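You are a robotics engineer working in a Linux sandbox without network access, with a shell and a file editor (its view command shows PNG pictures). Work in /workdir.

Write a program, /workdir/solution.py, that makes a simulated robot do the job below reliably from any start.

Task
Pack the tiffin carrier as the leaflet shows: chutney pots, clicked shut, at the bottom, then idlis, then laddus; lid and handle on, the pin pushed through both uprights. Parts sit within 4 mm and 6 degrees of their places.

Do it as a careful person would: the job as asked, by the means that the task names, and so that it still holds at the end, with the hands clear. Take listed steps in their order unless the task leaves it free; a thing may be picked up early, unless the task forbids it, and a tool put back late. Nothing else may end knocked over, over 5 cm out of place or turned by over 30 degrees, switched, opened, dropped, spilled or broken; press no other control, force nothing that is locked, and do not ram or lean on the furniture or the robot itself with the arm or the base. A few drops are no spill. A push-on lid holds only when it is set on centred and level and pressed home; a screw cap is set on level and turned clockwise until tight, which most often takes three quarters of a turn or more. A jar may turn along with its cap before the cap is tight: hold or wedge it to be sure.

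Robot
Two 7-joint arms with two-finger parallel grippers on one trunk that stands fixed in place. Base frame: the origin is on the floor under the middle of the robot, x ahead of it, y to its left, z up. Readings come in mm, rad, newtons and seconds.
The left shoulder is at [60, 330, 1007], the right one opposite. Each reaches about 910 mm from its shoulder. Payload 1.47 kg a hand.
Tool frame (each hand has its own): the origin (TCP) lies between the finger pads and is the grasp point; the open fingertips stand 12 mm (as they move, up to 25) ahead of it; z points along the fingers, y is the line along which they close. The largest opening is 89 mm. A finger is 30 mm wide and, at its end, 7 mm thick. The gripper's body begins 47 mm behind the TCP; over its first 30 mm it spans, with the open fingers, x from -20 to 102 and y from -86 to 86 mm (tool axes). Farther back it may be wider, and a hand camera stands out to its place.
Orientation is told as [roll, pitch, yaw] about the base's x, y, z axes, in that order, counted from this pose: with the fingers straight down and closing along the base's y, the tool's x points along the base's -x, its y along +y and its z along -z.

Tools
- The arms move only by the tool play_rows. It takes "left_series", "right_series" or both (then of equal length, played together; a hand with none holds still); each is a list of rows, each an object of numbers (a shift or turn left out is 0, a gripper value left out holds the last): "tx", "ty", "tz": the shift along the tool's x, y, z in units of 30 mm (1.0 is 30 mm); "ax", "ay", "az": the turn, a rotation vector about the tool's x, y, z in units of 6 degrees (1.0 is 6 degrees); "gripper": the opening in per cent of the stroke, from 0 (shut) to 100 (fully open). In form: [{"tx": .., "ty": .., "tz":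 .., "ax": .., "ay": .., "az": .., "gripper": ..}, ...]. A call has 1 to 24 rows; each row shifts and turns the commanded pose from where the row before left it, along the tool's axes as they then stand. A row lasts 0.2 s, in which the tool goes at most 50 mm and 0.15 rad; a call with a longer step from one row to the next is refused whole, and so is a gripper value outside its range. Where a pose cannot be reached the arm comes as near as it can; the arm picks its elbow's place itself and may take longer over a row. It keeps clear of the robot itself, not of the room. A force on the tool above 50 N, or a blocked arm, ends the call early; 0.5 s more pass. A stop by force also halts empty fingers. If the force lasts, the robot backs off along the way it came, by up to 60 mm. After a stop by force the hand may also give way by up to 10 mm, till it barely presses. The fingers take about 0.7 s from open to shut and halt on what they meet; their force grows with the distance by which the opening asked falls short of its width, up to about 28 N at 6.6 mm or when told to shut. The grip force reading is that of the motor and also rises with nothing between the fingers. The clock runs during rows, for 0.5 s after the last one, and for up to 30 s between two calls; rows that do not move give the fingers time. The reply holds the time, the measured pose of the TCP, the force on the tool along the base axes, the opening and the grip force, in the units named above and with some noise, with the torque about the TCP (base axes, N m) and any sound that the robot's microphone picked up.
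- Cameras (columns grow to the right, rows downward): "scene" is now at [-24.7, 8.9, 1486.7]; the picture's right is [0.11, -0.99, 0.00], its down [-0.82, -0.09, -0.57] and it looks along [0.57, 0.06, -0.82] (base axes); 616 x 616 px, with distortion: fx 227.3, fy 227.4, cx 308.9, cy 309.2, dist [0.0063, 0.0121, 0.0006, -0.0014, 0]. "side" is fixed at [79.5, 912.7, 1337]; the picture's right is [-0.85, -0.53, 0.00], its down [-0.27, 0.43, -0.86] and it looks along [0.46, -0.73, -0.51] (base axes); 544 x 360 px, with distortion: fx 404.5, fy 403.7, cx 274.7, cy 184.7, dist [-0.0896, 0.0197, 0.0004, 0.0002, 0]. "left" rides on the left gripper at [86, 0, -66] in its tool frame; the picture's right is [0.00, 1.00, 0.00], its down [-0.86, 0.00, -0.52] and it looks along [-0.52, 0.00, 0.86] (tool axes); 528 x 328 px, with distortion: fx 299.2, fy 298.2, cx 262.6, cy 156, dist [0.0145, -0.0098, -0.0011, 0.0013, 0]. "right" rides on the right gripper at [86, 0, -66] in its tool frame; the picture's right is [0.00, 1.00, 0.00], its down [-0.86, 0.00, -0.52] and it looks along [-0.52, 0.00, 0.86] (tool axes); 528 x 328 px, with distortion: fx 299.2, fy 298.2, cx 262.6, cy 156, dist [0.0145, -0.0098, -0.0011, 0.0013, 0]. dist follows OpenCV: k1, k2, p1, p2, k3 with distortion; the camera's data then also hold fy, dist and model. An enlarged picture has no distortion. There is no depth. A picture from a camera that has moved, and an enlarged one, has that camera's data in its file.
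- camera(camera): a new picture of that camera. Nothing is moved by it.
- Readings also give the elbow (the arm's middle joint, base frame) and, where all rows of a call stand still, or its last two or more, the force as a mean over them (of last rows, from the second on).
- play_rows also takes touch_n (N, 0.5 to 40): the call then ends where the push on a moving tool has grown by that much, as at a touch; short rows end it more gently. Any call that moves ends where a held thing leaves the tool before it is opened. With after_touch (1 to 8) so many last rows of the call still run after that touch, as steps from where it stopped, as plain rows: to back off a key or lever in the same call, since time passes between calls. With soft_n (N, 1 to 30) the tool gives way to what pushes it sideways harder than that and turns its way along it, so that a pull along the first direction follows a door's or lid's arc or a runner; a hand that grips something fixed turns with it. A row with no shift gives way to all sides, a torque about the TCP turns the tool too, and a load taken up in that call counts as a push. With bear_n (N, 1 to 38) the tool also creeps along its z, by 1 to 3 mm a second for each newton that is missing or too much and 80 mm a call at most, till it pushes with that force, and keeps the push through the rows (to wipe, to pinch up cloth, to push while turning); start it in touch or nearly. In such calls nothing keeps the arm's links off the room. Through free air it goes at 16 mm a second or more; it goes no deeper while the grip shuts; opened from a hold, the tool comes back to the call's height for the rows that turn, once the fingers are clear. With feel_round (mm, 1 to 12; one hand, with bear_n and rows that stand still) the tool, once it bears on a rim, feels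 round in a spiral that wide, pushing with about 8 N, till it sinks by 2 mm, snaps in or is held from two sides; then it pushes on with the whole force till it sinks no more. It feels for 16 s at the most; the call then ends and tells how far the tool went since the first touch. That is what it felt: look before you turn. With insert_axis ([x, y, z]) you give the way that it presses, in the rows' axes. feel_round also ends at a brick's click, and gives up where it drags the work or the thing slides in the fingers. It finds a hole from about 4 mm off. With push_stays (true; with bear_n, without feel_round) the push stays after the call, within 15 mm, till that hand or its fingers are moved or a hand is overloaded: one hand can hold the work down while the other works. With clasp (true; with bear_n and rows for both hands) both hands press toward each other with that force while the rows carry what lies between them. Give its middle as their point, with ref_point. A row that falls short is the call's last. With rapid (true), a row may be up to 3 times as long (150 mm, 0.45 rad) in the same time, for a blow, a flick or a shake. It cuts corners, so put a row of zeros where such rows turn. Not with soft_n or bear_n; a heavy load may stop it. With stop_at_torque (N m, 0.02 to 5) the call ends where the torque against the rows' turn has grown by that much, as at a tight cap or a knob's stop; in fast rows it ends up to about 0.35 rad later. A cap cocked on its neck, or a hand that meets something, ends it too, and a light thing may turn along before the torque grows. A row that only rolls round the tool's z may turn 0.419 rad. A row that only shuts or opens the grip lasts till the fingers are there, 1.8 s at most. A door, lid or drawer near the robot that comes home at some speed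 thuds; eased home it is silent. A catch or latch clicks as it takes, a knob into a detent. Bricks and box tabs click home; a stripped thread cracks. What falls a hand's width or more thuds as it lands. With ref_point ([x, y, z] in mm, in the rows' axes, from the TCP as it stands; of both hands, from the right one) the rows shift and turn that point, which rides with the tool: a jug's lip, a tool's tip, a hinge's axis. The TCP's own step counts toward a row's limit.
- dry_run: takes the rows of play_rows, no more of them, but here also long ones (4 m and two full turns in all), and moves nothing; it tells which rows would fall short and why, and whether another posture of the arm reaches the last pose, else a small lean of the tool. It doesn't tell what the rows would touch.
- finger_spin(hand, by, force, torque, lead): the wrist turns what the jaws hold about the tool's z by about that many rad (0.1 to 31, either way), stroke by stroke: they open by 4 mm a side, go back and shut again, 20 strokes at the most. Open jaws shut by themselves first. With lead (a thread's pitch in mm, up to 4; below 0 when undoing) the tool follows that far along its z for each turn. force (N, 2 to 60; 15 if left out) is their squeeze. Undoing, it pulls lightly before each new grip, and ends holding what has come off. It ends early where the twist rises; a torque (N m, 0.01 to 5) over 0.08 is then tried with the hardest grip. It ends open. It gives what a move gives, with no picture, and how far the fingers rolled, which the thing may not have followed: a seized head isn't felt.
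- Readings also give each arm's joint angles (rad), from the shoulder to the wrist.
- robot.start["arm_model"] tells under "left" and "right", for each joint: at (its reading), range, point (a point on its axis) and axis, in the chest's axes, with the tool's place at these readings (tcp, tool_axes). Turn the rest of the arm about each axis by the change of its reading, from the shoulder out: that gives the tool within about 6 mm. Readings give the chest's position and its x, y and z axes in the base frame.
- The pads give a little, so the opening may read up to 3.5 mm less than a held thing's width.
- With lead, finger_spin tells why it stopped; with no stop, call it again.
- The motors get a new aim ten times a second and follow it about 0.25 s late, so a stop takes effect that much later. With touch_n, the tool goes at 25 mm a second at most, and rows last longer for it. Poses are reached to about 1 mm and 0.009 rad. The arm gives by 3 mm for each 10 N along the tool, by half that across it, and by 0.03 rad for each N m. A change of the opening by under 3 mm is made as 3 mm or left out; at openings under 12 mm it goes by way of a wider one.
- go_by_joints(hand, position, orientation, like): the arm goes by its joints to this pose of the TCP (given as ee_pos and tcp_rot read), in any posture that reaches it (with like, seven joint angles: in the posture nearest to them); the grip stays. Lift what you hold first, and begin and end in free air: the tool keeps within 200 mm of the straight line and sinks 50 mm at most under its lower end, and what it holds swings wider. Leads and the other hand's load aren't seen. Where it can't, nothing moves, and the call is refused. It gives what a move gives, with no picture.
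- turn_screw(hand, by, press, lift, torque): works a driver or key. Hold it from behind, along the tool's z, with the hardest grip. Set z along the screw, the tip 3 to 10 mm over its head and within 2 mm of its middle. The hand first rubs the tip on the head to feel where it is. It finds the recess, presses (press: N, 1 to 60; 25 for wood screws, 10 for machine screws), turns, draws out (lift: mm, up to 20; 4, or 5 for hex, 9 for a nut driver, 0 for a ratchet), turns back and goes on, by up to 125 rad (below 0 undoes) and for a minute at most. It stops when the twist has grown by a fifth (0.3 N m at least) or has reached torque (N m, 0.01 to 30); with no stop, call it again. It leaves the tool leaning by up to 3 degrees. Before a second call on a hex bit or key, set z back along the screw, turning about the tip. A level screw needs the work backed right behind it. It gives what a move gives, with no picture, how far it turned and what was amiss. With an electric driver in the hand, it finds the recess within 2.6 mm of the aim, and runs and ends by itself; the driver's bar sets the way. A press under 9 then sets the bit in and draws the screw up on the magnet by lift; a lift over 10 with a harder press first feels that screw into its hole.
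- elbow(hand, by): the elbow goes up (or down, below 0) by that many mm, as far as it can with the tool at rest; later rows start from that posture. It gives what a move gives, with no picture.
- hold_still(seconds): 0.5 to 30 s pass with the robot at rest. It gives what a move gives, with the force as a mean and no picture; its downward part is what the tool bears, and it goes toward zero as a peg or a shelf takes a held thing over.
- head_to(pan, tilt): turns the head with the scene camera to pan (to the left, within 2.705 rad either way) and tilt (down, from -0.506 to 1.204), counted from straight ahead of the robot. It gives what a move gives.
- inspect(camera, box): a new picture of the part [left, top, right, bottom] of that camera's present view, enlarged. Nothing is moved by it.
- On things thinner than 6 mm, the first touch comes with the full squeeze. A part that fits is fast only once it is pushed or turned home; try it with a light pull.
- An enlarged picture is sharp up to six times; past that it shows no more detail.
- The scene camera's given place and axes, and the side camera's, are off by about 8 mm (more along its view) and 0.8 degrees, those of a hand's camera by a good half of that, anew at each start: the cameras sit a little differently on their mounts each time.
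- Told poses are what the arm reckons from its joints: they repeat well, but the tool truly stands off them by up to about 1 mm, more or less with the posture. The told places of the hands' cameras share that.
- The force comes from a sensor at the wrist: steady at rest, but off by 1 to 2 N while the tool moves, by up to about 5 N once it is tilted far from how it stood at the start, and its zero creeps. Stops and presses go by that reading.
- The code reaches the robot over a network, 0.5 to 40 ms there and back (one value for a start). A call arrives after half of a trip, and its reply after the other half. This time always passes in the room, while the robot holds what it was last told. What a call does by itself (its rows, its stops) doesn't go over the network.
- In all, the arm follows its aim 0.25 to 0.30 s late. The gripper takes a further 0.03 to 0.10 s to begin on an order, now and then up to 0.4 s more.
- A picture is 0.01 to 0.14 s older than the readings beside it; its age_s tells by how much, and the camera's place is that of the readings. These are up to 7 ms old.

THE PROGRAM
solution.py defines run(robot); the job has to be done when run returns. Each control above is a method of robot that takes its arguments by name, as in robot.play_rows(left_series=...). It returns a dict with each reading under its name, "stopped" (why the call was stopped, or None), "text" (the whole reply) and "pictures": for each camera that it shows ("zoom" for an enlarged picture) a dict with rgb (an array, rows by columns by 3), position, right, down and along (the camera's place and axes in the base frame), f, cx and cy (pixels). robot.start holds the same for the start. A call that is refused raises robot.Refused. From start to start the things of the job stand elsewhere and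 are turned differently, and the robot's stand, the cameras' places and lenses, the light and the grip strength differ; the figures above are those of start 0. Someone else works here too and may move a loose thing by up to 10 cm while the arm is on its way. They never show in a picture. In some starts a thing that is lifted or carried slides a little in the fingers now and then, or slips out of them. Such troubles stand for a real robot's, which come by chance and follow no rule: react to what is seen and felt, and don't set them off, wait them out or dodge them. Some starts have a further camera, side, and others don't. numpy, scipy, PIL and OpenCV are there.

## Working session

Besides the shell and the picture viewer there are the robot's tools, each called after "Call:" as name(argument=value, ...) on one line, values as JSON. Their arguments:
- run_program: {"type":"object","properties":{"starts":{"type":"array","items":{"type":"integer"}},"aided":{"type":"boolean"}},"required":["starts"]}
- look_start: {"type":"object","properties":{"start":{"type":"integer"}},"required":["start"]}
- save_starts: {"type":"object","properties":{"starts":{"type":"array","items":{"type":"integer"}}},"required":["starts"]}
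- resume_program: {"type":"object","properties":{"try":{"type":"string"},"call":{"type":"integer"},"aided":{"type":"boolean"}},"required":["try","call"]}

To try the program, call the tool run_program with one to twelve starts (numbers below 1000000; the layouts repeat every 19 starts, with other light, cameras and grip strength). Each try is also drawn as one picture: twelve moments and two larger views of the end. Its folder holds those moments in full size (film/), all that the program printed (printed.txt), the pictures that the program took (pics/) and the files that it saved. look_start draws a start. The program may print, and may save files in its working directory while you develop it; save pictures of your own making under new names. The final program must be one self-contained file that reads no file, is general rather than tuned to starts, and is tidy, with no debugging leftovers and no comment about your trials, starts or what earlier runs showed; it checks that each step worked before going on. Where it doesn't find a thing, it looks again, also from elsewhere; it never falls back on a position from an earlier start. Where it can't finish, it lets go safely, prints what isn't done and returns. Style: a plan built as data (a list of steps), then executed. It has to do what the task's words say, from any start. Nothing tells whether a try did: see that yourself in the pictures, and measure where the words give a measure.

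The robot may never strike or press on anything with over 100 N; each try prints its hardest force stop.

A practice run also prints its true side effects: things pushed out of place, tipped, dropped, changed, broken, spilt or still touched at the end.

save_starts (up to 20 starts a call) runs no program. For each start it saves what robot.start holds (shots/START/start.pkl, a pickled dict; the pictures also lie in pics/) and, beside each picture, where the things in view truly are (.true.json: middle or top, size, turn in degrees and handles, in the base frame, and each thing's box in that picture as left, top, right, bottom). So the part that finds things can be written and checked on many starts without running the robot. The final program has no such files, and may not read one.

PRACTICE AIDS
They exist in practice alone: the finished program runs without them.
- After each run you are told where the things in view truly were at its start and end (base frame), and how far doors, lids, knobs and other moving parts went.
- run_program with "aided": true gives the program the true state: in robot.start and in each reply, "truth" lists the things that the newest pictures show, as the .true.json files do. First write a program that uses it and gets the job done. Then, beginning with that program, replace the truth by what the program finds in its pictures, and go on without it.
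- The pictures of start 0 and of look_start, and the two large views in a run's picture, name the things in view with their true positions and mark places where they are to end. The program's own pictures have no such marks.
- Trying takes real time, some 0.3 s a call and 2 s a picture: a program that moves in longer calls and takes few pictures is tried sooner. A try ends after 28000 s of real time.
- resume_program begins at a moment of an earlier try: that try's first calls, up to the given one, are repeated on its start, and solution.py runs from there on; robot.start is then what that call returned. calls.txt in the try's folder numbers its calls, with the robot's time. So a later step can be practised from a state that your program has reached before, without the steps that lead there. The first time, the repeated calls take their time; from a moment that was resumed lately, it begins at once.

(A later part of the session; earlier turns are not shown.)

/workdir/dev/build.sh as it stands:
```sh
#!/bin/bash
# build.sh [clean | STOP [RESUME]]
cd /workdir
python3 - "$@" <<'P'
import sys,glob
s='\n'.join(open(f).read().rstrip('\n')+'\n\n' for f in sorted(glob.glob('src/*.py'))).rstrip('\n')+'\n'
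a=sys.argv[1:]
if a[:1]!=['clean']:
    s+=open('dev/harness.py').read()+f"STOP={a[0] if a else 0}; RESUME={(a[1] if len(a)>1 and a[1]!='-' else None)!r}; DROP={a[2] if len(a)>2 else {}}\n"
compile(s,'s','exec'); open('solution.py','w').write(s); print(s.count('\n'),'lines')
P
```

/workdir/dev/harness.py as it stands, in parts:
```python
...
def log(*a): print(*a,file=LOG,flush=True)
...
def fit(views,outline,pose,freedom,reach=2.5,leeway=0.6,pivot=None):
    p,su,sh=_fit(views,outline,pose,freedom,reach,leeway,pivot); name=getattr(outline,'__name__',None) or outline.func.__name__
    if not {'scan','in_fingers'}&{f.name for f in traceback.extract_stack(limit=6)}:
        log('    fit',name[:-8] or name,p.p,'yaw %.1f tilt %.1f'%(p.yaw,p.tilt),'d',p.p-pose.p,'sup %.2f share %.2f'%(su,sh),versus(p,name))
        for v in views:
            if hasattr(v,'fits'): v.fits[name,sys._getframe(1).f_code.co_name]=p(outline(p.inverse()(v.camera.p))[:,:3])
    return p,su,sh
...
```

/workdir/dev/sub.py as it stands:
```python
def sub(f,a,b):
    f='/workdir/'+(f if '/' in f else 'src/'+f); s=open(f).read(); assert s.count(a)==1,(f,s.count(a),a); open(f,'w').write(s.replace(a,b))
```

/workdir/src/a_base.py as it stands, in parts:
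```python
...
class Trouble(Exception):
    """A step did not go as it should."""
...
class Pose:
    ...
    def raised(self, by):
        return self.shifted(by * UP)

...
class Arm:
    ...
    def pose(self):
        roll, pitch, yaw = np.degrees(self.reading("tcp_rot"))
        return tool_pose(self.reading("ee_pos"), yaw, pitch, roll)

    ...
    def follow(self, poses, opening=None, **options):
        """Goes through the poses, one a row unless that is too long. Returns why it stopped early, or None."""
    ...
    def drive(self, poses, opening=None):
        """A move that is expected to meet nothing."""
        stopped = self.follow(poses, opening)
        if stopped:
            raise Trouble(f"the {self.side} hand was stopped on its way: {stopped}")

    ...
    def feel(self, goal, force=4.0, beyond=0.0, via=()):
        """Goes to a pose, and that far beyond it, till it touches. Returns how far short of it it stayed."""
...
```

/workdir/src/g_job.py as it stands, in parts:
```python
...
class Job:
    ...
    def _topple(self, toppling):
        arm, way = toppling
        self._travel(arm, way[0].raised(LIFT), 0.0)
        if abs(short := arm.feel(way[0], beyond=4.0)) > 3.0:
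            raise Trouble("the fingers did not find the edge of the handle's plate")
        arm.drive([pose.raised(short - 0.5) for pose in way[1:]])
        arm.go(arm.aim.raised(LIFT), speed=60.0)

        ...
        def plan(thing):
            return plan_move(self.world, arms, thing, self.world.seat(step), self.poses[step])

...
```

Call:
resume_program(try="054_start115", call=150, aided=true)

```text
start 115: the program ran to its end; ended at 375 s after 68 calls; force stops 0; side effects: none; picture: runs/056_start115/film.png
truly, at the start (base frame, mm): tiffin carrier frame middle [677.0, 117.0, 830.0], turned 176.0 degrees; tiffin tin middle [738.0, 301.0, 764.0], turned 12.0 degrees; tiffin tin middle [786.0, 507.0, 764.0], turned -108.0 degrees; tiffin tin middle [521.0, 490.0, 764.0], turned 101.0 degrees; green chutney pot middle [598.0, 315.0, 755.0], turned -78.0 degrees; small idli middle [771.0, -41.0, 755.0], turned -82.0 degrees; boondi laddu middle [699.0, -56.0, 761.0], turned -82.0 degrees; green chutney pot middle [614.0, 233.0, 755.0], turned -58.0 degrees; small idli middle [781.0, -118.0, 755.0], turned -82.0 degrees; boondi laddu middle [709.0, -128.0, 761.0], turned -82.0 degrees; green chutney pot middle [544.0, 116.0, 755.0], turned 3.0 degrees; small idli middle [792.0, -194.0, 755.0], turned -82.0 degrees; boondi laddu middle [719.0, -199.0, 761.0], turned -82.0 degrees; tiffin lid middle [505.0, 9.0, 749.0], turned -96.0 degrees; tiffin handle middle [568.0, -282.0, 769.0], turned 106.0 degrees; tiffin locking pin middle [469.0, -177.0, 756.0], turned 168.0 degrees
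truly, at the end (base frame, mm): tiffin carrier frame middle [627.0, 58.0, 830.0], turned 90.0 degrees; tiffin tin middle [627.0, 58.0, 768.0], turned 91.0 degrees; tiffin tin middle [786.0, 507.0, 764.0], turned -108.0 degrees; tiffin tin middle [521.0, 490.0, 764.0], turned 101.0 degrees; green chutney pot middle [612.0, 32.0, 763.0], turned -19.0 degrees; small idli middle [771.0, -41.0, 755.0], turned -82.0 degrees; boondi laddu middle [699.0, -56.0, 761.0], turned -82.0 degrees; green chutney pot middle [611.0, 84.0, 763.0], turned -111.0 degrees; small idli middle [781.0, -118.0, 755.0], turned -82.0 degrees; boondi laddu middle [709.0, -128.0, 761.0], turned -82.0 degrees; green chutney pot middle [656.0, 58.0, 763.0], turned 71.0 degrees; small idli middle [792.0, -194.0, 755.0], turned -82.0 degrees; boondi laddu middle [719.0, -199.0, 761.0], turned -82.0 degrees; tiffin lid middle [505.0, 9.0, 749.0], turned -96.0 degrees; tiffin handle middle [568.0, -282.0, 769.0], turned 106.0 degrees; tiffin locking pin middle [469.0, -177.0, 756.0], turned 168.0 degrees
pack pot 3: the left hand was stopped on its way: stopped in row 1 (left hand): the held thing left the tool; the commanded pose is now the measured one
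[]
```

```bash
cd /workdir; grep -v -E "PIC|hold \[|  plan.*None" runs/056_start115/log.txt | cut -c1-210 | head -48; dev/build.sh 6 /workdir/runs/053_start94/state05.pkl "{'lost':(446,202,970)}"
```

```text
1 play l 2  t 240.4 [603.9 314.9 832.7] [173.   -7.8   0. ] F [0.3 0.2 0.3] w 24.8 0.0 E244,328,1240 
2 play l 4  t 241.8 [603.7 314.9 862.9] [173.   -7.7   0. ] F [0.1 0.1 0. ] w 24.8 0.0 E234,328,1248 
3 play l 5  t 243.3 [603.4 314.1 960.3] [173.   -7.7   0. ] F [-0.1  0.3  0. ] w 24.8 0.0 E213,328,1262 
4 play l 11  t 246.1 [ 379.4  339.2 1199.4] [120.1   0.   -0.3] F [ 0.   0.2 -0.1] w 24.8 0.2 E-15,331,1294 
    fit rim [625.2  59.  744.1] yaw 91.0 tilt 0.0 d [-0.5 -0.   0. ] sup 0.88 share 0.33 ERR tin [-1.8  1.   0.1] -0 tilt 0
    fit rim [625.2  59.  744.1] yaw 91.0 tilt 0.0 d [ 0.1 -0.   0. ] sup 0.88 share 0.33 ERR tin [-1.8  1.   0.1] -0 tilt 0
    fit upright [625.1  58.4 740.1] yaw -88.6 tilt 0.0 d [0.6 0.4 0. ] sup 0.75 share 0.33 ERR frame [-1.9  0.4  0.1] 1 tilt 0
    fit rim [474.8   9.7 740.1] yaw 0.0 tilt 0.0 d [0.8 0.7 0. ] sup 0.60 share 0.33 
    fit rim [474.6   9.7 740.1] yaw 0.0 tilt 0.0 d [ 1.4 -0.1  0. ] sup 0.60 share 0.33 
    fit rim [783.6 506.9 740.1] yaw 0.0 tilt 0.0 d [ 0.6 -0.1  0. ] sup 0.80 share 0.37 ERR tin [-2.4 -0.1  0.1] -72 tilt 0
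    fit rim [783.6 506.6 740.1] yaw 0.0 tilt 0.0 d [-1.   1.2  0. ] sup 0.79 share 0.37 ERR tin [-2.4 -0.4  0.1] -72 tilt 0
    fit rim [519.7 490.9 740.1] yaw 0.0 tilt 0.0 d [-2.3 -1.1  0. ] sup 0.79 share 0.33 ERR tin [-1.3  0.9  0.1] 79 tilt 0
    fit rim [519.6 490.7 740.1] yaw 0.0 tilt 0.0 d [-0.8  1.1  0. ] sup 0.81 share 0.33 ERR tin [-1.4  0.7  0.1] 79 tilt 0
    fit rim [738.6 -74.5 740.1] yaw 0.0 tilt 0.0 d [0.6 0.5 0. ] sup 0.23 share 0.33 
    fit rim [747.5 -75.4 740.1] yaw 0.0 tilt 0.0 d [-0.1 -0.4  0. ] sup 0.26 share 0.33 
    fit rim [ 751.8 -147.2  740.1] yaw 0.0 tilt 0.0 d [ 1.8 -0.2  0. ] sup 0.24 share 0.51 
    fit rim [ 757.8 -149.1  740.1] yaw 0.0 tilt 0.0 d [0.6 0.3 0. ] sup 0.33 share 0.51 
    fit rim [ 549.1 -276.2  740.1] yaw 0.0 tilt 0.0 d [ 0.1 -0.2  0. ] sup 0.13 share 0.41 ERR handle [-18.9   5.8   0.1] 74 tilt 0
    fit rim [ 564.7 -263.7  740.1] yaw 0.0 tilt 0.0 d [1.3 0.3 0. ] sup 0.19 share 0.44 ERR handle [-3.3 18.3  0.1] 74 tilt 0
    fit rim [468.3 445.3 740.1] yaw 0.0 tilt 0.0 d [0.3 1.3 0. ] sup 0.11 share 0.33 
    fit rim [482.6 455.4 740.1] yaw 0.0 tilt 0.0 d [0.2 0.2 0. ] sup 0.36 share 0.33 
    fit lid [505.    9.8 740.1] yaw 0.0 tilt 0.0 d [1.  0.8 0. ] sup 0.85 share 0.33 ERR lid [-0.   0.8  0.1] -84 tilt 0
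    fit lid [505.    9.8 740.1] yaw 0.0 tilt 0.0 d [ 0.2 -0.   0. ] sup 0.85 share 0.33 ERR lid [-0.   0.8  0.1] -84 tilt 0
    fit lid [782.2 -82.3 740.1] yaw 0.0 tilt 0.0 d [-0.8 -1.3  0. ] sup 0.18 share 0.33 
    fit lid [789.2 -82.  740.1] yaw 0.0 tilt 0.0 d [ 1.4 -0.2  0. ] sup 0.23 share 0.33 
    fit lid [ 795.6 -155.1  740.1] yaw 0.0 tilt 0.0 d [0.6 0.9 0. ] sup 0.17 share 0.51 
    fit lid [ 801.7 -158.6  740.1] yaw 0.0 tilt 0.0 d [ 1.9 -0.2  0. ] sup 0.24 share 0.52 
    fit lid [ 581.  -293.3  740.1] yaw 0.0 tilt 0.0 d [-1.   0.7  0. ] sup 0.18 share 0.38 ERR handle [ 13.  -11.3   0.1] 74 tilt 0
    fit lid [ 569.6 -300.   740.1] yaw 0.0 tilt 0.0 d [0.4 0.4 0. ] sup 0.27 share 0.36 ERR handle [  1.6 -18.    0.1] 74 tilt 0
    fit cap [486.8 270.1 740.1] yaw 0.0 tilt 0.0 d [0.8 0.1 0. ] sup 0.84 share 0.67 
    fit cap [486.8 270.1 740.1] yaw 0.0 tilt 0.0 d [-1.4  0.6  0. ] sup 0.84 share 0.67 
    fit cap [495.7 356.  740.1] yaw 0.0 tilt 0.0 d [ 0.7 -1.   0. ] sup 0.82 share 0.60 
    fit cap [495.7 356.  740.1] yaw 0.0 tilt 0.0 d [1.2 2.7 0. ] sup 0.82 share 0.60 
    fit cap [460.8 144.7 740.1] yaw 0.0 tilt 0.0 d [-1.2  0.7  0. ] sup 0.87 share 0.44 
    fit cap [460.8 144.7 740.1] yaw 0.0 tilt 0.0 d [-1.8 -0.4  0. ] sup 0.87 share 0.44 
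    fit <lambda> [ 708.1 -126.8  744.1] yaw 0.0 tilt 0.0 d [ 0.1 -0.8  0. ] sup 1.00 share 0.33 ERR laddu [-0.9  1.2  0.1] 82 tilt 0
    fit <lambda> [ 708.1 -126.8  744.1] yaw 0.0 tilt 0.0 d [-0.5  0.2  0. ] sup 1.00 share 0.33 ERR laddu [-0.9  1.2  0.1] 82 tilt 0
    fit <lambda> [698.2 -55.6 744.1] yaw 0.0 tilt 0.0 d [-0.8 -1.6  0. ] sup 1.00 share 0.33 ERR laddu [-0.8  0.4  0.1] 82 tilt 0
    fit <lambda> [698.2 -55.6 744.1] yaw 0.0 tilt 0.0 d [-0.3  0.   0. ] sup 1.00 share 0.33 ERR laddu [-0.8  0.4  0.1] 82 tilt 0
    fit <lambda> [ 717.8 -198.1  744.1] yaw 0.0 tilt 0.0 d [ 0.8 -0.1  0. ] sup 1.00 share 0.67 ERR laddu [-1.2  0.9  0.1] 82 tilt 0
    fit <lambda> [ 717.8 -198.1  744.1] yaw 0.0 tilt 0.0 d [-0.2 -0.1  0. ] sup 1.00 share 0.67 ERR laddu [-1.2  0.9  0.1] 82 tilt 0
    fit <lambda> [ 740.4 -204.9  744.1] yaw 0.0 tilt 0.0 d [-0.6 -3.9  0. ] sup 0.32 share 0.67 ERR laddu [21.4 -5.9  0.1] 82 tilt 0
    fit <lambda> [ 731.3 -198.8  744.1] yaw 0.0 tilt 0.0 d [-0.1  0.   0. ] sup 0.41 share 0.67 ERR laddu [12.3  0.2  0.1] 82 tilt 0
    fit <lambda> [ 780.5 -116.9  744.1] yaw 0.0 tilt 0.0 d [0.5 0.1 0. ] sup 1.00 share 0.33 ERR idli [-0.5  1.1  0.1] 82 tilt 0
    fit <lambda> [ 780.5 -116.9  744.1] yaw 0.0 tilt 0.0 d [-0.   0.1  0. ] sup 1.00 share 0.33 ERR idli [-0.5  1.1  0.1] 82 tilt 0
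    fit <lambda> [ 791.  -193.2  744.1] yaw 0.0 tilt 0.0 d [ 2.  -1.2  0. ] sup 1.00 share 0.67 ERR idli [-1.   0.8  0.1] 82 tilt 0
    fit <lambda> [ 791.  -193.2  744.1] yaw 0.0 tilt 0.0 d [ 0.4 -0.7  0. ] sup 1.00 share 0.67 ERR idli [-1.   0.8  0.1] 82 tilt 0
    fit <lambda> [770.  -40.7 744.1] yaw 0.0 tilt 0.0 d [2.  1.3 0. ] sup 1.00 share 0.33 ERR idli [-1.   0.3  0.1] 82 tilt 0
2556 lines
```

Call:
resume_program(try="053_start94", call=154, aided=true)

```text
start 94: the program ran to its end; ended at 508 s after 124 calls; force stops 0; side effects: none; picture: runs/057_start94/film.png
truly, at the start (base frame, mm): tiffin carrier frame middle [518.0, 61.0, 830.0], turned -96.0 degrees; tiffin tin middle [571.0, 278.0, 764.0], turned -42.0 degrees; tiffin tin middle [594.0, 496.0, 764.0], turned -110.0 degrees; tiffin tin middle [373.0, 439.0, 764.0], turned 79.0 degrees; green chutney pot middle [427.0, 320.0, 755.0], turned -176.0 degrees; small idli middle [632.0, -108.0, 755.0], turned -113.0 degrees; boondi laddu middle [562.0, -85.0, 761.0], turned -113.0 degrees; green chutney pot middle [441.0, 204.0, 755.0], turned -95.0 degrees; small idli middle [602.0, -179.0, 755.0], turned -113.0 degrees; boondi laddu middle [535.0, -151.0, 761.0], turned -113.0 degrees; green chutney pot middle [402.0, 108.0, 755.0], turned -117.0 degrees; small idli middle [572.0, -250.0, 755.0], turned -113.0 degrees; boondi laddu middle [507.0, -218.0, 761.0], turned -113.0 degrees; tiffin lid middle [346.0, -31.0, 749.0], turned 91.0 degrees; tiffin handle middle [398.0, -286.0, 769.0], turned 82.0 degrees; tiffin locking pin middle [327.0, -232.0, 756.0], turned 177.0 degrees
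truly, at the end (base frame, mm): tiffin carrier frame middle [518.0, 61.0, 830.0], turned -95.0 degrees; tiffin tin middle [518.0, 61.0, 768.0], turned -95.0 degrees; tiffin tin middle [594.0, 496.0, 764.0], turned -110.0 degrees; tiffin tin middle [373.0, 439.0, 764.0], turned 79.0 degrees; green chutney pot middle [505.0, 89.0, 763.0], turned 127.0 degrees; small idli middle [632.0, -108.0, 755.0], turned -113.0 degrees; boondi laddu middle [562.0, -85.0, 761.0], turned -113.0 degrees; green chutney pot middle [502.0, 37.0, 763.0], turned 135.0 degrees; small idli middle [602.0, -179.0, 755.0], turned -113.0 degrees; boondi laddu middle [535.0, -151.0, 761.0], turned -113.0 degrees; green chutney pot middle [548.0, 57.0, 763.0], turned 141.0 degrees; small idli middle [572.0, -250.0, 755.0], turned -113.0 degrees; boondi laddu middle [507.0, -218.0, 761.0], turned -113.0 degrees; tiffin lid middle [346.0, -31.0, 749.0], turned 91.0 degrees; tiffin handle middle [398.0, -286.0, 769.0], turned 82.0 degrees; tiffin locking pin middle [327.0, -232.0, 756.0], turned 177.0 degrees
pack pot 3: the pot is not where it was
[]
```

```bash
cd /workdir; sed -i 's/extract_stack(limit=6)/extract_stack(limit=9)/' dev/harness.py; for r in 056_start115 057_start94; do grep -v -E "PIC|hold \[|  plan.*None|    fit (rim|lid|cap|<lam|handle|pin|tray|upri|tin|pot|tipped_h)|  plan .* pot" runs/$r/log.txt | grep -E "play|TROUBLE|plan|short|====" | sed 's/ E-\?[0-9]*,.*,[0-9]* / /; s/  */ /g' | cut -c1-130 | sed -n 5,44p; echo; done; dev/build.sh 20 /workdir/runs/054_start119/state19.pkl "{'lost':(442,-288,994)}"
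```

```text
===== 5 pack pot 3 try 1 call 7 t 246.1 cpu 10
8 play l 11 t 258.8 [635.4 253.8 999.4] [104. 0.2 0. ] F [0.2 0.1 0. ] w 88.8 0.1 
11 play l 23 t 267.0 [609.4 366.7 962.1] [-106.6 -22. 0.1] F [ 0. -0.4 0.1] w 60.0 0.1 
12 play l 6 t 268.8 [609.6 367.2 831. ] [-106.6 -22. 0. ] F [ 0.2 -0.6 0.1] w 60.0 0.1 
15 play l 10 {'touch_n': 4.0} t 273.2 [609.7 365.5 776.6] [-106.7 -21.9 0.1] F [ 0.2 -0.3 0.2] w 60.0 0.0 
 short 0.1
16 play l 2 t 275.1 [609.6 365.5 776.6] [-106.7 -21.9 0. ] F [ 0.3 -0.4 0.4] w 44.5 26.6 
17 play l 5 t 276.6 [609.9 365. 831.7] [-106.4 -22.1 -0.3] F [ 0. -0.4 -0.2] w 44.5 26.4 
18 play l 6 t 278.3 [610.3 365.2 970.2] [-106.4 -22. -0.4] F [ 0.1 -0.4 -0.5] w 44.5 26.9 
19 play l 24 t 283.7 [578.8 239.9 966.1] [94.4 33.1 -0.2] F [ 0.9 -1.2 0.3] w 44.5 27.2 
20 play l 8 t 285.9 [569.1 202.1 963.9] [44.8 50. -0.2] F [ 0.4 -0.8 0.3] w 44.5 26.4 
21 play l 6 t 287.6 [567.6 201.9 825.9] [44.9 50. -0.2] F [ 0.5 -1. 0.3] w 44.5 27.1 
22 play l 12 {'touch_n': 4.0} t 291.3 [568.5 202.2 769.7] [44.9 50.2 -0.2] F [-0.1 -0.7 3.4] w 44.5 26.8 
 short -1.1
23 play l 2 t 292.4 [568.4 202.2 767.9] [44.9 50.2 -0.2] F [ 0.3 -0.9 0.9] w 60.8 0.0 
24 play l 5 t 294.0 [568.4 202. 823.2] [44.8 50.1 -0.2] F [ 0.1 -0.8 0.6] w 61.2 0.0 
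25 play l 6 t 295.7 [568.8 202.5 962.1] [44.9 50.1 -0.2] F [ 0.1 -0.9 0.7] w 61.2 0.0 
26 play l 15 t 299.3 [ 380.5 340.8 1200. ] [120.2 -0.2 0. ] F [0. 0.2 0.2] w 60.8 0.0 
 plan pot [559.6 192.7 740.1] ('left', array([172.7, -8. , 0. ]), array([-118.9, -8. , 0. ]), np.float64(9.1)) 2.0 s
30 play l 11 t 313.3 [564.5 191.3 959.1] [172.6 -8.2 0. ] F [ 0. -0.1 0. ] w 60.8 0.0 
31 play l 6 t 315.0 [564. 191.2 831.7] [172.6 -8.2 0. ] F [0.1 0.1 0.1] w 60.8 0.1 
34 play l 10 {'touch_n': 4.0} t 319.4 [565.9 191.1 776. ] [172.6 -8.2 0. ] F [0. 0.1 0. ] w 60.8 0.0 
 short -1.0
35 play l 2 t 320.7 [566. 191.1 776.4] [172.6 -8.1 0. ] F [0.2 0.1 0.1] w 44.5 26.7 
36 play l 5 t 322.3 [566. 191.6 832. ] [172.6 -7.9 0. ] F [ 0. 0.1 -0.5] w 44.5 26.6 
37 play l 6 t 324.0 [565.8 191.3 969.6] [172.6 -7.9 0. ] F [ 0. 0. -0.2] w 44.5 0.3 
38 play l 12 t 324.6 [565.9 189.8 969.6] [173.6 -8. 0. ] F [ 0. -0.1 0.1] w 0.0 18.9 'stopped in row 1 the held thing left the too
!!! TROUBLE the left hand was stopped on its way: stopped in row 1 (left hand): the held thing left the tool; the commanded pose i
===== 5 pack pot 3 try 2 call 38 t 324.6 cpu 24
39 play l 11 t 327.3 [ 379.3 340.9 1200.3] [-119.8 0.1 0.2] F [0.2 0. 0.1] w 0.0 19.5 
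 plan pot [549.4 101.6 740.1] ('left', array([142.6, 12. , -0. ]), array([61.4, 12. , -0. ]), np.float64(11.8)) 2.4 s
43 play l 16 t 343.0 [543.6 104.5 960.7] [142.6 12.1 0.1] F [ 0.4 -0.3 -0.1] w 60.0 0.1 
44 play l 6 t 344.8 [544. 104.8 831.7] [142.7 12.1 0.1] F [ 0.4 -0.5 0.1] w 60.0 0.0 
47 play l 10 {'touch_n': 4.0} t 349.1 [545.6 104.9 776.5] [142.7 12.1 0.1] F [ 0.1 -0.5 -0.1] w 60.0 0.0 
 short -0.1
48 play l 2 t 350.5 [545.5 104.9 776.6] [142.7 12.2 0.1] F [ 0. -0.6 0.1] w 43.5 26.6 
49 play l 5 t 352.0 [545.2 105. 831.3] [142.7 12.1 0.1] F [ 0.5 -0.3 -0.4] w 43.5 26.6 
50 play l 6 t 353.8 [545.1 105.1 969.7] [142.7 12.1 0.1] F [ 0.2 -0.3 -0.6] w 43.5 26.5 
51 play l 13 t 356.9 [614.1 37.4 969.9] [61.3 12.2 0. ] F [ 0.3 -0.6 -0.5] w 43.5 27.4 
56 play l 6 t 360.9 [614.9 37.7 839.1] [60.3 12. 0.1] F [ 0.2 -0.2 -0.3] w 43.5 26.5 

7 play l 11 t 267.5 [ 644.6 396. 1000.5] [-150.2 -0.2 -0.2] F [ 0.5 -0.2 0.1] w 88.8 0.0 
10 play l 7 t 273.9 [555.7 341. 962.8] [-179.8 -22. -0.2] F [-0.5 -0.4 0.3] w 59.6 0.0 
11 play l 6 t 275.7 [554.9 341. 827.3] [-179.7 -22.2 -0.2] F [-0.1 0.1 0.1] w 59.6 0.1 
14 play l 10 {'touch_n': 4.0} t 280.0 [555.4 341.1 772.3] [179.6 -22. 0.3] F [-0.2 -0.2 0. ] w 59.6 0.1 
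 short -0.5
15 play l 2 t 281.7 [555.3 341.1 772.4] [179.6 -22. 0.2] F [ 0. -0.3 -0.2] w 43.7 27.6 
16 play l 5 t 283.2 [555.1 341.4 827.6] [179.6 -22. 0.2] F [-0.4 0.1 -0.9] w 43.7 27.8 
17 play l 6 t 285.0 [555.7 341.7 966. ] [179.6 -22. 0.2] F [ 0.2 0.2 -0.8] w 43.7 28.1 
18 play l 15 t 288.5 [443.3 -94.2 969.7] [-120.6 50.1 -0.4] F [ 0. -0.1 -0.2] w 43.7 28.1 
19 play l 6 t 290.3 [443. -94.2 830.9] [-120.7 50. -0.6] F [-0.4 0.1 0. ] w 43.7 27.6 
20 play l 12 {'touch_n': 4.0} t 294.2 [443.5 -94.5 776. ] [-120.7 50.1 -0.6] F [0.2 0.1 1.1] w 43.7 27.7 ['stopped in row 12 ']
 short -1.0
21 play l 2 t 295.3 [443.5 -94.5 775.9] [-120.7 50.1 -0.6] F [-0.1 0.1 0.5] w 59.6 0.0 
22 play l 5 t 296.9 [443.1 -94.7 830.9] [-120.7 50. -0.6] F [0. 0.3 0.2] w 59.6 0.0 
23 play l 6 t 298.6 [442.1 -93.5 961.8] [-120.7 50. -0.6] F [-0.4 0.2 0.7] w 59.6 0.0 
24 play l 15 t 302.2 [ 378.4 340.6 1199.2] [-120. 0. 0.2] F [ 0.2 -0.1 -0.1] w 59.6 0.0 
28 play l 11 t 317.2 [ 596.7 130.3 1021.4] [-139.7 19.7 0. ] F [-0.2 0.4 -0.5] w 88.4 0.0 
31 play l 11 t 322.8 [ 588. 465.1 1021.6] [-99.8 19.8 0.1] F [-0.1 0.1 -0.2] w 88.4 0.0 
34 play l 11 t 328.3 [489.1 487.8 999.4] [-159.9 0. 0.1] F [ 0.4 -0.1 -0.1] w 88.4 0.0 
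37 play l 10 t 333.6 [470. 190.7 999.8] [-140. 0.2 -0.2] F [-0.2 0. 0.1] w 88.4 0.1 
 plan pot [454.2 -65.7 740.4] ('right', array([172.6, -8. , 0. ]), array([-126., -8., 0.]), np.float64(9.6)) 2.1 s
40 play l 9 t 341.3 [ 380. 340.5 1199.1] [-120.1 -0.2 0.1] F [-0.1 0. -0.6] w 88.4 0.1 
41 play r 12 t 344.3 [459. -65.3 960.2] [172.5 -8. 0.1] F [-0.2 0.1 -0.9] w 59.9 0.1 
42 play r 6 t 346.1 [458.9 -66. 832.6] [172.4 -8. 0.1] F [-0.6 0. -0.5] w 59.9 0.1 
!!! TROUBLE the pot is not where it was
===== 5 pack pot 3 try 2 call 44 t 347.1 cpu 36
45 play r 4 t 348.5 [459.2 -66.8 863.4] [172.4 -7.9 0. ] F [-0.2 -0.5 -0.5] w 59.9 0.1 
46 play r 5 t 350.2 [458.9 -66.6 960.2] [172.4 -7.9 0. ] F [-0.6 -0.3 -1. ] w 59.9 0.1 
47 play r 12 t 353.2 [ 381.8 -341.2 1200. ] [120.3 -0.2 -0.2] F [-0.3 0. -0.7] w 59.9 0.1 
48 play r 1 t 353.9 [ 380.3 -339.8 1199.5] [119.9 0.3 0.1] F [-0.1 -0.3 -0.7] w 59.9 0.1 
52 play l 13 t 366.2 [ 509.3 64.6 1023.7] [160. 19.9 -0.2] F [-0.2 0.4 -0.2] w 88.4 0.1 
55 play l 5 t 369.2 [ 600. 115.9 1021.6] [160.1 20. -0.1] F [ 0. -0.3 0. ] w 88.4 0.1 
58 play l 10 t 374.9 [538.5 -31.7 999.9] [-149.1 0.3 -0.1] F [-0.3 0. 0.2] w 88.4 0.0 
61 play l 23 t 387.3 [442.6 -87.9 959.6] [59.6 0. -0.3] F [-0.1 -0.2 -0.1] w 59.6 0.1 
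62 play l 6 t 389.1 [442.6 -88.8 833.6] [59.7 0. -0.2] F [-0.6 -0.3 0.1] w 59.6 0.1 
65 play l 10 {'touch_n': 4.0} t 393.4 [443.8 -87. 777.8] [59.7 0. -0.2] F [-0.2 -0.3 -0.7] w 59.6 0.1 
 short -0.1
66 play l 2 t 395.1 [443.4 -87.4 778.1] [59.7 0.2 0.1] F [ 0.2 -0.1 -0.2] w 44.0 27.8 
67 play l 5 t 396.6 [443.7 -87.1 833.6] [59.7 0.3 0.1] F [-0.5 0.4 -0.7] w 44.0 27.9 
68 play l 6 t 398.4 [444. -87.6 971.8] [59.7 0.3 0.1] F [-0.3 0.1 -0.8] w 44.0 27.9 

2556 lines
```

Call:
resume_program(try="054_start119", call=587, aided=true)

```text
start 119: the program ran to its end; ended at 1035 s after 58 calls; force stops 0; side effects: none; picture: runs/058_start119/film.png
truly, at the start (base frame, mm): tiffin carrier frame middle [625.0, 24.0, 830.0], turned -72.0 degrees; tiffin tin middle [587.0, 258.0, 764.0], turned -83.0 degrees; tiffin tin middle [604.0, 440.0, 764.0], turned -54.0 degrees; tiffin tin middle [420.0, 398.0, 764.0], turned -107.0 degrees; green chutney pot middle [478.0, 219.0, 755.0], turned -83.0 degrees; small idli middle [626.0, -140.0, 755.0], turned -72.0 degrees; boondi laddu middle [558.0, -167.0, 761.0], turned -72.0 degrees; green chutney pot middle [498.0, 117.0, 755.0], turned -34.0 degrees; small idli middle [650.0, -213.0, 755.0], turned -72.0 degrees; boondi laddu middle [581.0, -236.0, 761.0], turned -72.0 degrees; green chutney pot middle [444.0, 41.0, 755.0], turned -101.0 degrees; small idli middle [674.0, -286.0, 755.0], turned -72.0 degrees; boondi laddu middle [604.0, -304.0, 761.0], turned -72.0 degrees; tiffin lid middle [417.0, -88.0, 749.0], turned -11.0 degrees; tiffin handle middle [442.0, -288.0, 769.0], turned -99.0 degrees; tiffin locking pin middle [372.0, -271.0, 756.0], turned -179.0 degrees
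truly, at the end (base frame, mm): tiffin carrier frame middle [585.0, -2.0, 830.0], turned -90.0 degrees; tiffin tin middle [587.0, -2.0, 768.0], turned 90.0 degrees; tiffin tin middle [585.0, -2.0, 856.0], turned 89.0 degrees; tiffin tin middle [586.0, -2.0, 812.0], turned 90.0 degrees; green chutney pot middle [573.0, -27.0, 763.0], turned -11.0 degrees; small idli middle [615.0, -3.0, 803.0], turned -73.0 degrees; boondi laddu middle [611.0, -1.0, 854.0], turned 32.0 degrees; green chutney pot middle [617.0, -2.0, 763.0], turned 113.0 degrees; small idli middle [571.0, 24.0, 803.0], turned -168.0 degrees; boondi laddu middle [574.0, 20.0, 854.0], turned -132.0 degrees; green chutney pot middle [572.0, 23.0, 763.0], turned -118.0 degrees; small idli middle [572.0, -27.0, 803.0], turned 96.0 degrees; boondi laddu middle [573.0, -22.0, 854.0], turned -12.0 degrees; tiffin lid middle [586.0, -1.0, 884.0], turned 19.0 degrees; tiffin handle middle [586.0, -2.0, 923.0], turned 89.0 degrees; tiffin locking pin middle [372.0, -271.0, 756.0], turned -179.0 degrees
put the handle on: the right hand was stopped on its way: the arm fell short
put the handle on: the right hand was stopped on its way: the arm fell short
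[]
```

```bash
cd /workdir; cat > dev/mv.sh <<'EOF'
#!/bin/bash
# moves of a run: mv.sh RUN FIRST LAST
grep -E "^[0-9]+ (play|go_b)|TROUBLE|  plan.*left|  plan.*right|short|====|ERR (pot|handle)" /workdir/runs/$1/log.txt | sed 's/ E-\?[0-9]*,-\?[0-9]*,[0-9]* / /; s/  */ /g; s/array//g; s/np.float64//' | cut -c1-${4:-140} | sed -n $2,$3p
EOF
chmod +x dev/mv.sh; dev/mv.sh 058_start119 1 40 170
```

```text
1 play r 14 t 913.7 [ 380.1 -340.3 1200.3] [119.9 0. 0. ] F [ 0.5 -0.6 0.1] w 0.0 22.8 
===== 19 put the handle on try 1 call 4 t 913.7 cpu 7
5 play r 10 t 922.7 [ 521.4 -181.5 999.3] [121.8 -0.2 0. ] F [ 0. -0.3 0.1] w 88.8 0.1 
6 play r 8 t 924.9 [ 538.7 -407.7 999.8] [95.3 0. 0. ] F [ 0. -0.4 0.4] w 88.8 0.1 
 fit tipped_handle [ 529.1 -299.2 739.4] yaw -84.5 tilt 0.0 d [0.2 0.3 0. ] sup 0.84 share 1.00 ERR handle [20.1 1.8 6.4] 1 tilt 97
9 play r 22 t 931.7 [ 466.1 -188.4 957.2] [-150.3 0.1 0.1] F [ 0.1 -0.2 0.3] w 0.0 22.3 
10 play r 12 t 934.7 [ 488.4 -367. 848.7] [-174.4 0. -0.2] F [ 0.1 -0.2 0.4] w 0.0 22.3 
11 play r 12 {'touch_n': 4.0} t 938.4 [ 488.5 -367.2 793.4] [-174.4 0. -0.2] F [ 0.1 -0.2 0.8] w 0.0 22.7 ['stopped in row 12 ']
 short -0.2
12 play r 12 t 941.4 [ 466.6 -367.7 792.8] [-174.4 2.6 0.5] F [-1.8 3.5 40.6] w 0.0 22.4 
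!!! TROUBLE the right hand was stopped on its way: the arm fell short
===== 19 put the handle on try 2 call 12 t 941.4 cpu 8
13 play r 2 t 943.0 [ 462.9 -367.8 792.3] [-174.5 1.9 0.5] F [-8.6 4.6 44.1] w 0.0 3.7 
14 play r 4 t 944.2 [ 456.7 -369. 799.2] [-174.8 0.2 0.2] F [ 0.2 -0.2 0.4] w 6.3 0.1 ['stopped in row 4 the held thing left the tool; the commanded ']
15 play r 6 t 946.0 [ 456.5 -368.7 957.3] [-174.8 0.2 0.2] F [ 0.2 -0.4 0.1] w 6.3 0.0 
16 play r 17 t 950.0 [ 378.9 -339.5 1199.8] [-119.9 0.1 -0.1] F [ 0. -0.3 0.4] w 6.3 0.0 
20 play r 10 t 959.1 [ 515.9 -188.3 999.1] [-86.5 -0.3 0.1] F [ 0.1 -0.2 0.5] w 88.8 0.0 
 fit tipped_handle [ 523.2 -299.5 739.4] yaw -86.3 tilt 0.0 d [ 0.6 -0.9 0. ] sup 0.59 share 1.00 ERR handle [21.2 1.5 6.4] -0 tilt 97
23 play r 14 t 964.2 [ 460.9 -197.1 956.5] [-170.5 -0.2 -0.1] F [ 0.1 -0.3 0.4] w 0.0 23.2 
24 play r 9 t 966.6 [ 472.7 -240.3 848.3] [-176.1 -0.2 0. ] F [ 0.3 -0.2 0.7] w 0.0 22.4 
25 play r 12 {'touch_n': 4.0} t 970.3 [ 472.9 -240.2 793.3] [-176.1 -0.1 0. ] F [ 0.1 -0.3 0.6] w 0.0 23.0 ['stopped in row 12 ']
 short -0.3
26 play r 12 t 973.3 [ 451.6 -241.2 792.7] [-176.7 3.2 -0.2] F [-0.2 -4.2 39.8] w 0.0 22.4 
!!! TROUBLE the right hand was stopped on its way: the arm fell short
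===== 19 put the handle on try 3 call 26 t 973.3 cpu 16
27 play r 2 t 974.8 [ 440.2 -241.6 770. ] [-176.3 0. 0.1] F [ 0.2 -0.3 0.4] w 6.0 0.0 
28 play r 4 t 976.2 [ 442.1 -241.4 799.9] [-176.3 0. 0.1] F [ 0.2 -0.4 0.3] w 6.0 0.1 
29 play r 6 t 978.0 [ 441.2 -241.7 957.2] [-176.3 0.3 0. ] F [ 0.2 -0.3 0.2] w 6.0 0.1 
30 play r 16 t 981.9 [ 377.7 -340.1 1199.4] [119.7 0. -0.2] F [ 0.1 -0.3 0.4] w 6.0 0.2 
31 play r 1 t 982.7 [ 379.7 -339.6 1200.3] [119.8 0. -0.2] F [ 0.2 -0.2 0.4] w 6.0 0.0 
 plan handle [ 475.9 -297.6 739.4] ('right', ([91.8, 0. , 0. ]), ([-89.9, 0. , 0. ]), (1.6)) 0.0 s
35 play r 23 t 996.3 [585.4 -1.6 981.2] [-89.5 -0.2 -0.3] F [ 0.1 -0.5 0.8] w 60.3 0.1 
38 play r 24 t 1002.9 [ 452.8 -191.1 956. ] [107.2 0.1 -0.2] F [ 0.2 -0.3 0.3] w 38.4 0.0 
39 play r 10 t 1005.5 [ 475.9 -297.7 852.5] [92.1 0.1 0. ] F [ 0.2 -0.3 0.5] w 38.4 0.0 
 fit handle [ 474.8 -297.4 739.4] yaw 91.9 tilt 0.0 d [0.5 0.2 0. ] sup 0.83 share 1.00 ERR handle [-0.2 0.6 -0.6] -0 tilt 0
42 play r 10 {'touch_n': 4.0} t 1009.8 [ 474.6 -297.7 798. ] [92.1 0.1 -0.1] F [ 0.2 -0.3 0.3] w 38.4 0.0 
 short -0.4
43 play r 2 t 1011.2 [ 474.5 -297.7 798. ] [92.2 0. -0.1] F [-0.1 -0.5 0.9] w 17.7 28.0 
44 play r 5 t 1012.7 [ 474.6 -297.8 852.8] [92.1 0.1 0. ] F [ 0.1 -0.2 -1.3] w 17.7 28.7 
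45 play r 6 t 1014.5 [ 474.8 -297.8 991.7] [92.1 0. -0.1] F [ 0.1 -0.4 -1.4] w 17.7 28.0 
```

```bash
cd /workdir; python3 - <<'EOF'
exec(open('/workdir/dev/sub.py').read())
sub('g_job.py','''        if abs(short := arm.feel(way[0], beyond=4.0)) > 3.0:
            raise Trouble("the fingers did not find the edge of the handle's plate")
        arm.drive([pose.raised(short - 0.5) for pose in way[1:]])
''','''        if abs(arm.feel(way[0], beyond=4.0)) > 3.0:
            raise Trouble("the fingers did not find the edge of the handle's plate")
        level = [pose.raised(arm.aim.p[2] - pose.p[2]) for pose in way]
        arm.follow(level[:1] * 4 + level + level[-1:] * 7, bear_n=8.0)
''')
EOF
dev/build.sh 20 /workdir/runs/054_start119/state19.pkl "{'lost':(442,-288,994)}"
```

```text
2557 lines
```

Call:
resume_program(try="054_start119", call=587, aided=true)

```text
start 119: the program ran to its end; ended at 1001 s after 42 calls; force stops 0; side effects: none; picture: runs/059_start119/film.png
truly, at the start (base frame, mm): tiffin carrier frame middle [625.0, 24.0, 830.0], turned -72.0 degrees; tiffin tin middle [587.0, 258.0, 764.0], turned -83.0 degrees; tiffin tin middle [604.0, 440.0, 764.0], turned -54.0 degrees; tiffin tin middle [420.0, 398.0, 764.0], turned -107.0 degrees; green chutney pot middle [478.0, 219.0, 755.0], turned -83.0 degrees; small idli middle [626.0, -140.0, 755.0], turned -72.0 degrees; boondi laddu middle [558.0, -167.0, 761.0], turned -72.0 degrees; green chutney pot middle [498.0, 117.0, 755.0], turned -34.0 degrees; small idli middle [650.0, -213.0, 755.0], turned -72.0 degrees; boondi laddu middle [581.0, -236.0, 761.0], turned -72.0 degrees; green chutney pot middle [444.0, 41.0, 755.0], turned -101.0 degrees; small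 idli middle [674.0, -286.0, 755.0], turned -72.0 degrees; boondi laddu middle [604.0, -304.0, 761.0], turned -72.0 degrees; tiffin lid middle [417.0, -88.0, 749.0], turned -11.0 degrees; tiffin handle middle [442.0, -288.0, 769.0], turned -99.0 degrees; tiffin locking pin middle [372.0, -271.0, 756.0], turned -179.0 degrees
truly, at the end (base frame, mm): tiffin carrier frame middle [585.0, -2.0, 830.0], turned -90.0 degrees; tiffin tin middle [587.0, -2.0, 768.0], turned 90.0 degrees; tiffin tin middle [585.0, -2.0, 856.0], turned 89.0 degrees; tiffin tin middle [586.0, -2.0, 812.0], turned 90.0 degrees; tiffin lid middle [586.0, -1.0, 884.0], turned 19.0 degrees; tiffin handle middle [585.0, -1.0, 923.0], turned 90.0 degrees; tiffin locking pin middle [372.0, -271.0, 756.0], turned -179.0 degrees; leaflet middle [875.0, 44.0, 873.0], turned -89.0 degrees; blue snack platter middle [617.0, -224.0, 744.0], turned -72.0 degrees; pin rest middle [372.0, -272.0, 749.0], turned -86.0 degrees
[]
```

```bash
cd /workdir; dev/mv.sh 059_start119 6 16 190; dev/build.sh 20 /workdir/runs/052_start94/state19.pkl "{'lost':(393,-285,976)}"
```

```text
9 play r 22 t 930.9 [ 467. -188.6 957.1] [-150.5 -0.1 0. ] F [ 0.1 -0.2 0.3] w 0.0 22.9 
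10 play r 12 t 933.9 [ 488.9 -366.1 848.1] [-174.6 -0.1 0.2] F [ 0.1 -0.3 0.4] w 0.0 22.8 
11 play r 12 {'touch_n': 4.0} t 937.7 [ 489.7 -366. 793.5] [-174.6 0. 0.3] F [-0.1 -0.1 0.4] w 0.0 22.4 ['stopped in row 12 ']
 short -0.1
12 play r 24 {'bear_n': 8.0} t 943.0 [ 455.8 -369.3 767.3] [-174.6 0.1 -0.2] F [-3. 0.1 9.3] w 0.0 22.4 
13 play r 7 t 945.0 [ 455.2 -369.1 819.1] [-174.6 0.1 -0.2] F [ 0.1 -0.3 0.3] w 0.0 22.9 
14 play r 6 t 946.8 [ 455.6 -369.6 957.8] [-174.6 0.1 -0.3] F [ 0. -0.3 0.4] w 0.0 22.6 
15 play r 17 t 950.8 [ 380. -340.5 1199.4] [-120.2 -0.1 0.1] F [ 0.2 -0.3 0.2] w 0.0 23.0 
 plan handle [ 464.3 -304.8 739.4] ('right', ([95.7, 0. , 0. ]), ([-89.9, 0. , 0. ]), (1.7)) 0.0 s
19 play r 14 t 962.3 [586.3 -1.8 983.8] [-89.7 -0.1 0.2] F [ 0.2 -0.3 0.3] w 60.3 0.0 
22 play r 24 t 968.9 [ 442.8 -200.5 959. ] [110.6 -0.1 0. ] F [ 0.1 -0.4 0.1] w 38.4 0.1 
2557 lines
```

Call:
resume_program(try="052_start94", call=671, aided=true)

```text
start 94: the program ran to its end; ended at 1123 s after 43 calls; force stops 0; side effects: none; picture: runs/060_start94/film.png
truly, at the start (base frame, mm): tiffin carrier frame middle [518.0, 61.0, 830.0], turned -96.0 degrees; tiffin tin middle [571.0, 278.0, 764.0], turned -42.0 degrees; tiffin tin middle [594.0, 496.0, 764.0], turned -110.0 degrees; tiffin tin middle [373.0, 439.0, 764.0], turned 79.0 degrees; green chutney pot middle [427.0, 320.0, 755.0], turned -176.0 degrees; small idli middle [632.0, -108.0, 755.0], turned -113.0 degrees; boondi laddu middle [562.0, -85.0, 761.0], turned -113.0 degrees; green chutney pot middle [441.0, 204.0, 755.0], turned -95.0 degrees; small idli middle [602.0, -179.0, 755.0], turned -113.0 degrees; boondi laddu middle [535.0, -151.0, 761.0], turned -113.0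 degrees; green chutney pot middle [402.0, 108.0, 755.0], turned -117.0 degrees; small idli middle [572.0, -250.0, 755.0], turned -113.0 degrees; boondi laddu middle [507.0, -218.0, 761.0], turned -113.0 degrees; tiffin lid middle [346.0, -31.0, 749.0], turned 91.0 degrees; tiffin handle middle [398.0, -286.0, 769.0], turned 82.0 degrees; tiffin locking pin middle [327.0, -232.0, 756.0], turned 177.0 degrees
truly, at the end (base frame, mm): tiffin carrier frame middle [545.0, 61.0, 830.0], turned -89.0 degrees; tiffin tin middle [545.0, 60.0, 768.0], turned 91.0 degrees; tiffin tin middle [545.0, 60.0, 856.0], turned -89.0 degrees; tiffin tin middle [546.0, 61.0, 812.0], turned 91.0 degrees; green chutney pot middle [531.0, 34.0, 763.0], turned -108.0 degrees; small idli middle [576.0, 61.0, 803.0], turned 180.0 degrees; boondi laddu middle [569.0, 60.0, 854.0], turned 108.0 degrees; green chutney pot middle [574.0, 61.0, 763.0], turned 153.0 degrees; small idli middle [531.0, 85.0, 803.0], turned -167.0 degrees; boondi laddu middle [532.0, 82.0, 854.0], turned -152.0 degrees; green chutney pot middle [530.0, 86.0, 763.0], turned -139.0 degrees; small idli middle [532.0, 36.0, 803.0], turned -48.0 degrees; boondi laddu middle [533.0, 40.0, 854.0], turned -48.0 degrees; tiffin lid middle [544.0, 60.0, 884.0], turned -102.0 degrees; tiffin handle middle [545.0, 61.0, 923.0], turned -90.0 degrees; tiffin locking pin middle [303.0, -228.0, 756.0], turned -19.0 degrees
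[]
```

```bash
cd /workdir; dev/mv.sh 060_start94 2 26 170
```

```text
===== 19 put the handle on try 1 call 4 t 1037.9 cpu 7
5 play r 9 t 1046.6 [ 357.9 -153.2 1000.1] [-96.7 -0.3 -0.1] F [-0.6 -0.7 -0.2] w 88.8 0.0 
6 play r 1 t 1047.4 [ 366. -169.8 1000.3] [-99.6 0.3 -0.2] F [-0.9 -0.4 -0.1] w 88.8 0.1 
 fit tipped_handle [ 348.6 -278.6 740. ] yaw 80.4 tilt 0.0 d [ 0.6 -0.6 0. ] sup 0.81 share 1.00 ERR handle [-20.4 2.4 7. ] 0 tilt 97
9 play r 11 t 1051.7 [ 333.4 -154.5 958.6] [-153.5 -0.1 0.1] F [-0.6 -0.7 -0.3] w 0.0 22.7 
10 play r 13 t 1054.8 [ 384.9 -348.2 849. ] [170.4 0. 0. ] F [-0.7 -0.6 -0.5] w 0.0 22.9 
11 play r 12 {'touch_n': 4.0} t 1058.5 [ 384.6 -347.7 794.1] [170.4 0.1 0. ] F [-0.6 -0.8 -0.2] w 0.0 22.6 ['stopped in row 12 ']
 short -0.1
12 play r 24 {'bear_n': 8.0} t 1063.8 [ 417. -354.3 767.9] [170.4 -0.1 0. ] F [-3.6 -0.1 8. ] w 0.0 22.4 
13 play r 7 t 1065.8 [ 416.6 -354. 820.2] [170.4 0.1 0. ] F [-0.7 -0.5 -0.4] w 0.0 22.7 
14 play r 6 t 1067.5 [ 417.3 -354.2 958.2] [170.4 0.1 0. ] F [-0.7 -0.5 -0.6] w 0.0 22.1 
15 play r 22 t 1072.5 [ 380.9 -341.5 1199.3] [120. -0.1 -0.2] F [-1.1 -0.4 -0.3] w 0.0 22.2 
 plan handle [ 413.8 -290.3 740. ] ('right', ([80.1, 0. , 0. ]), ([-89.2, 0. , 0. ]), (1.7)) 0.0 s
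19 play r 23 t 1085.2 [543.9 59.9 982.2] [-89.1 -0.1 0. ] F [-1. -0.2 -0.3] w 60.3 0.1 
22 play r 24 t 1091.8 [ 369.8 -146.5 958.1] [107.2 -0.1 0. ] F [-1. -0.5 -0.3] w 38.5 0.0 
23 play r 1 t 1092.5 [ 366.7 -150.1 958. ] [104. -0.1 0. ] F [-0.7 -0.2 -0.4] w 38.5 0.0 
24 play r 11 t 1095.2 [ 413.5 -290.8 854. ] [80. 0.2 0.2] F [-0.8 -0.5 -0.1] w 38.5 0.2 
 fit handle [ 413.5 -289.3 740. ] yaw 80.2 tilt 0.0 d [-0.3 -0.6 0. ] sup 0.83 share 1.00 ERR handle [-0.5 0.7 -0. ] 0 tilt 0
27 play r 10 {'touch_n': 4.0} t 1099.6 [ 413.3 -289.6 799.3] [80. 0.2 0.1] F [-0.9 -0.5 -0.1] w 38.5 0.0 
 short 0.3
28 play r 2 t 1101.0 [ 413.3 -289.6 799.4] [80. 0.2 0.2] F [-0.7 -0.2 0.1] w 17.8 28.1 
29 play r 5 t 1102.5 [ 412.9 -289.3 854.2] [80. 0.2 0.1] F [-0.9 -0.7 -1.5] w 17.8 27.7 
30 play r 6 t 1104.2 [ 413.6 -290.7 992.7] [80. 0.2 0.1] F [-0.5 -0.8 -2.1] w 17.8 28.1 
31 play r 24 t 1109.6 [496.4 5.6 993. ] [-133.7 0.2 0.1] F [-1. -0.5 -1.9] w 17.8 27.7 
32 play r 7 t 1111.6 [543.8 61.1 992. ] [-89.7 0.3 0.2] F [-1. -0.6 -1.6] w 17.8 28.0 
```

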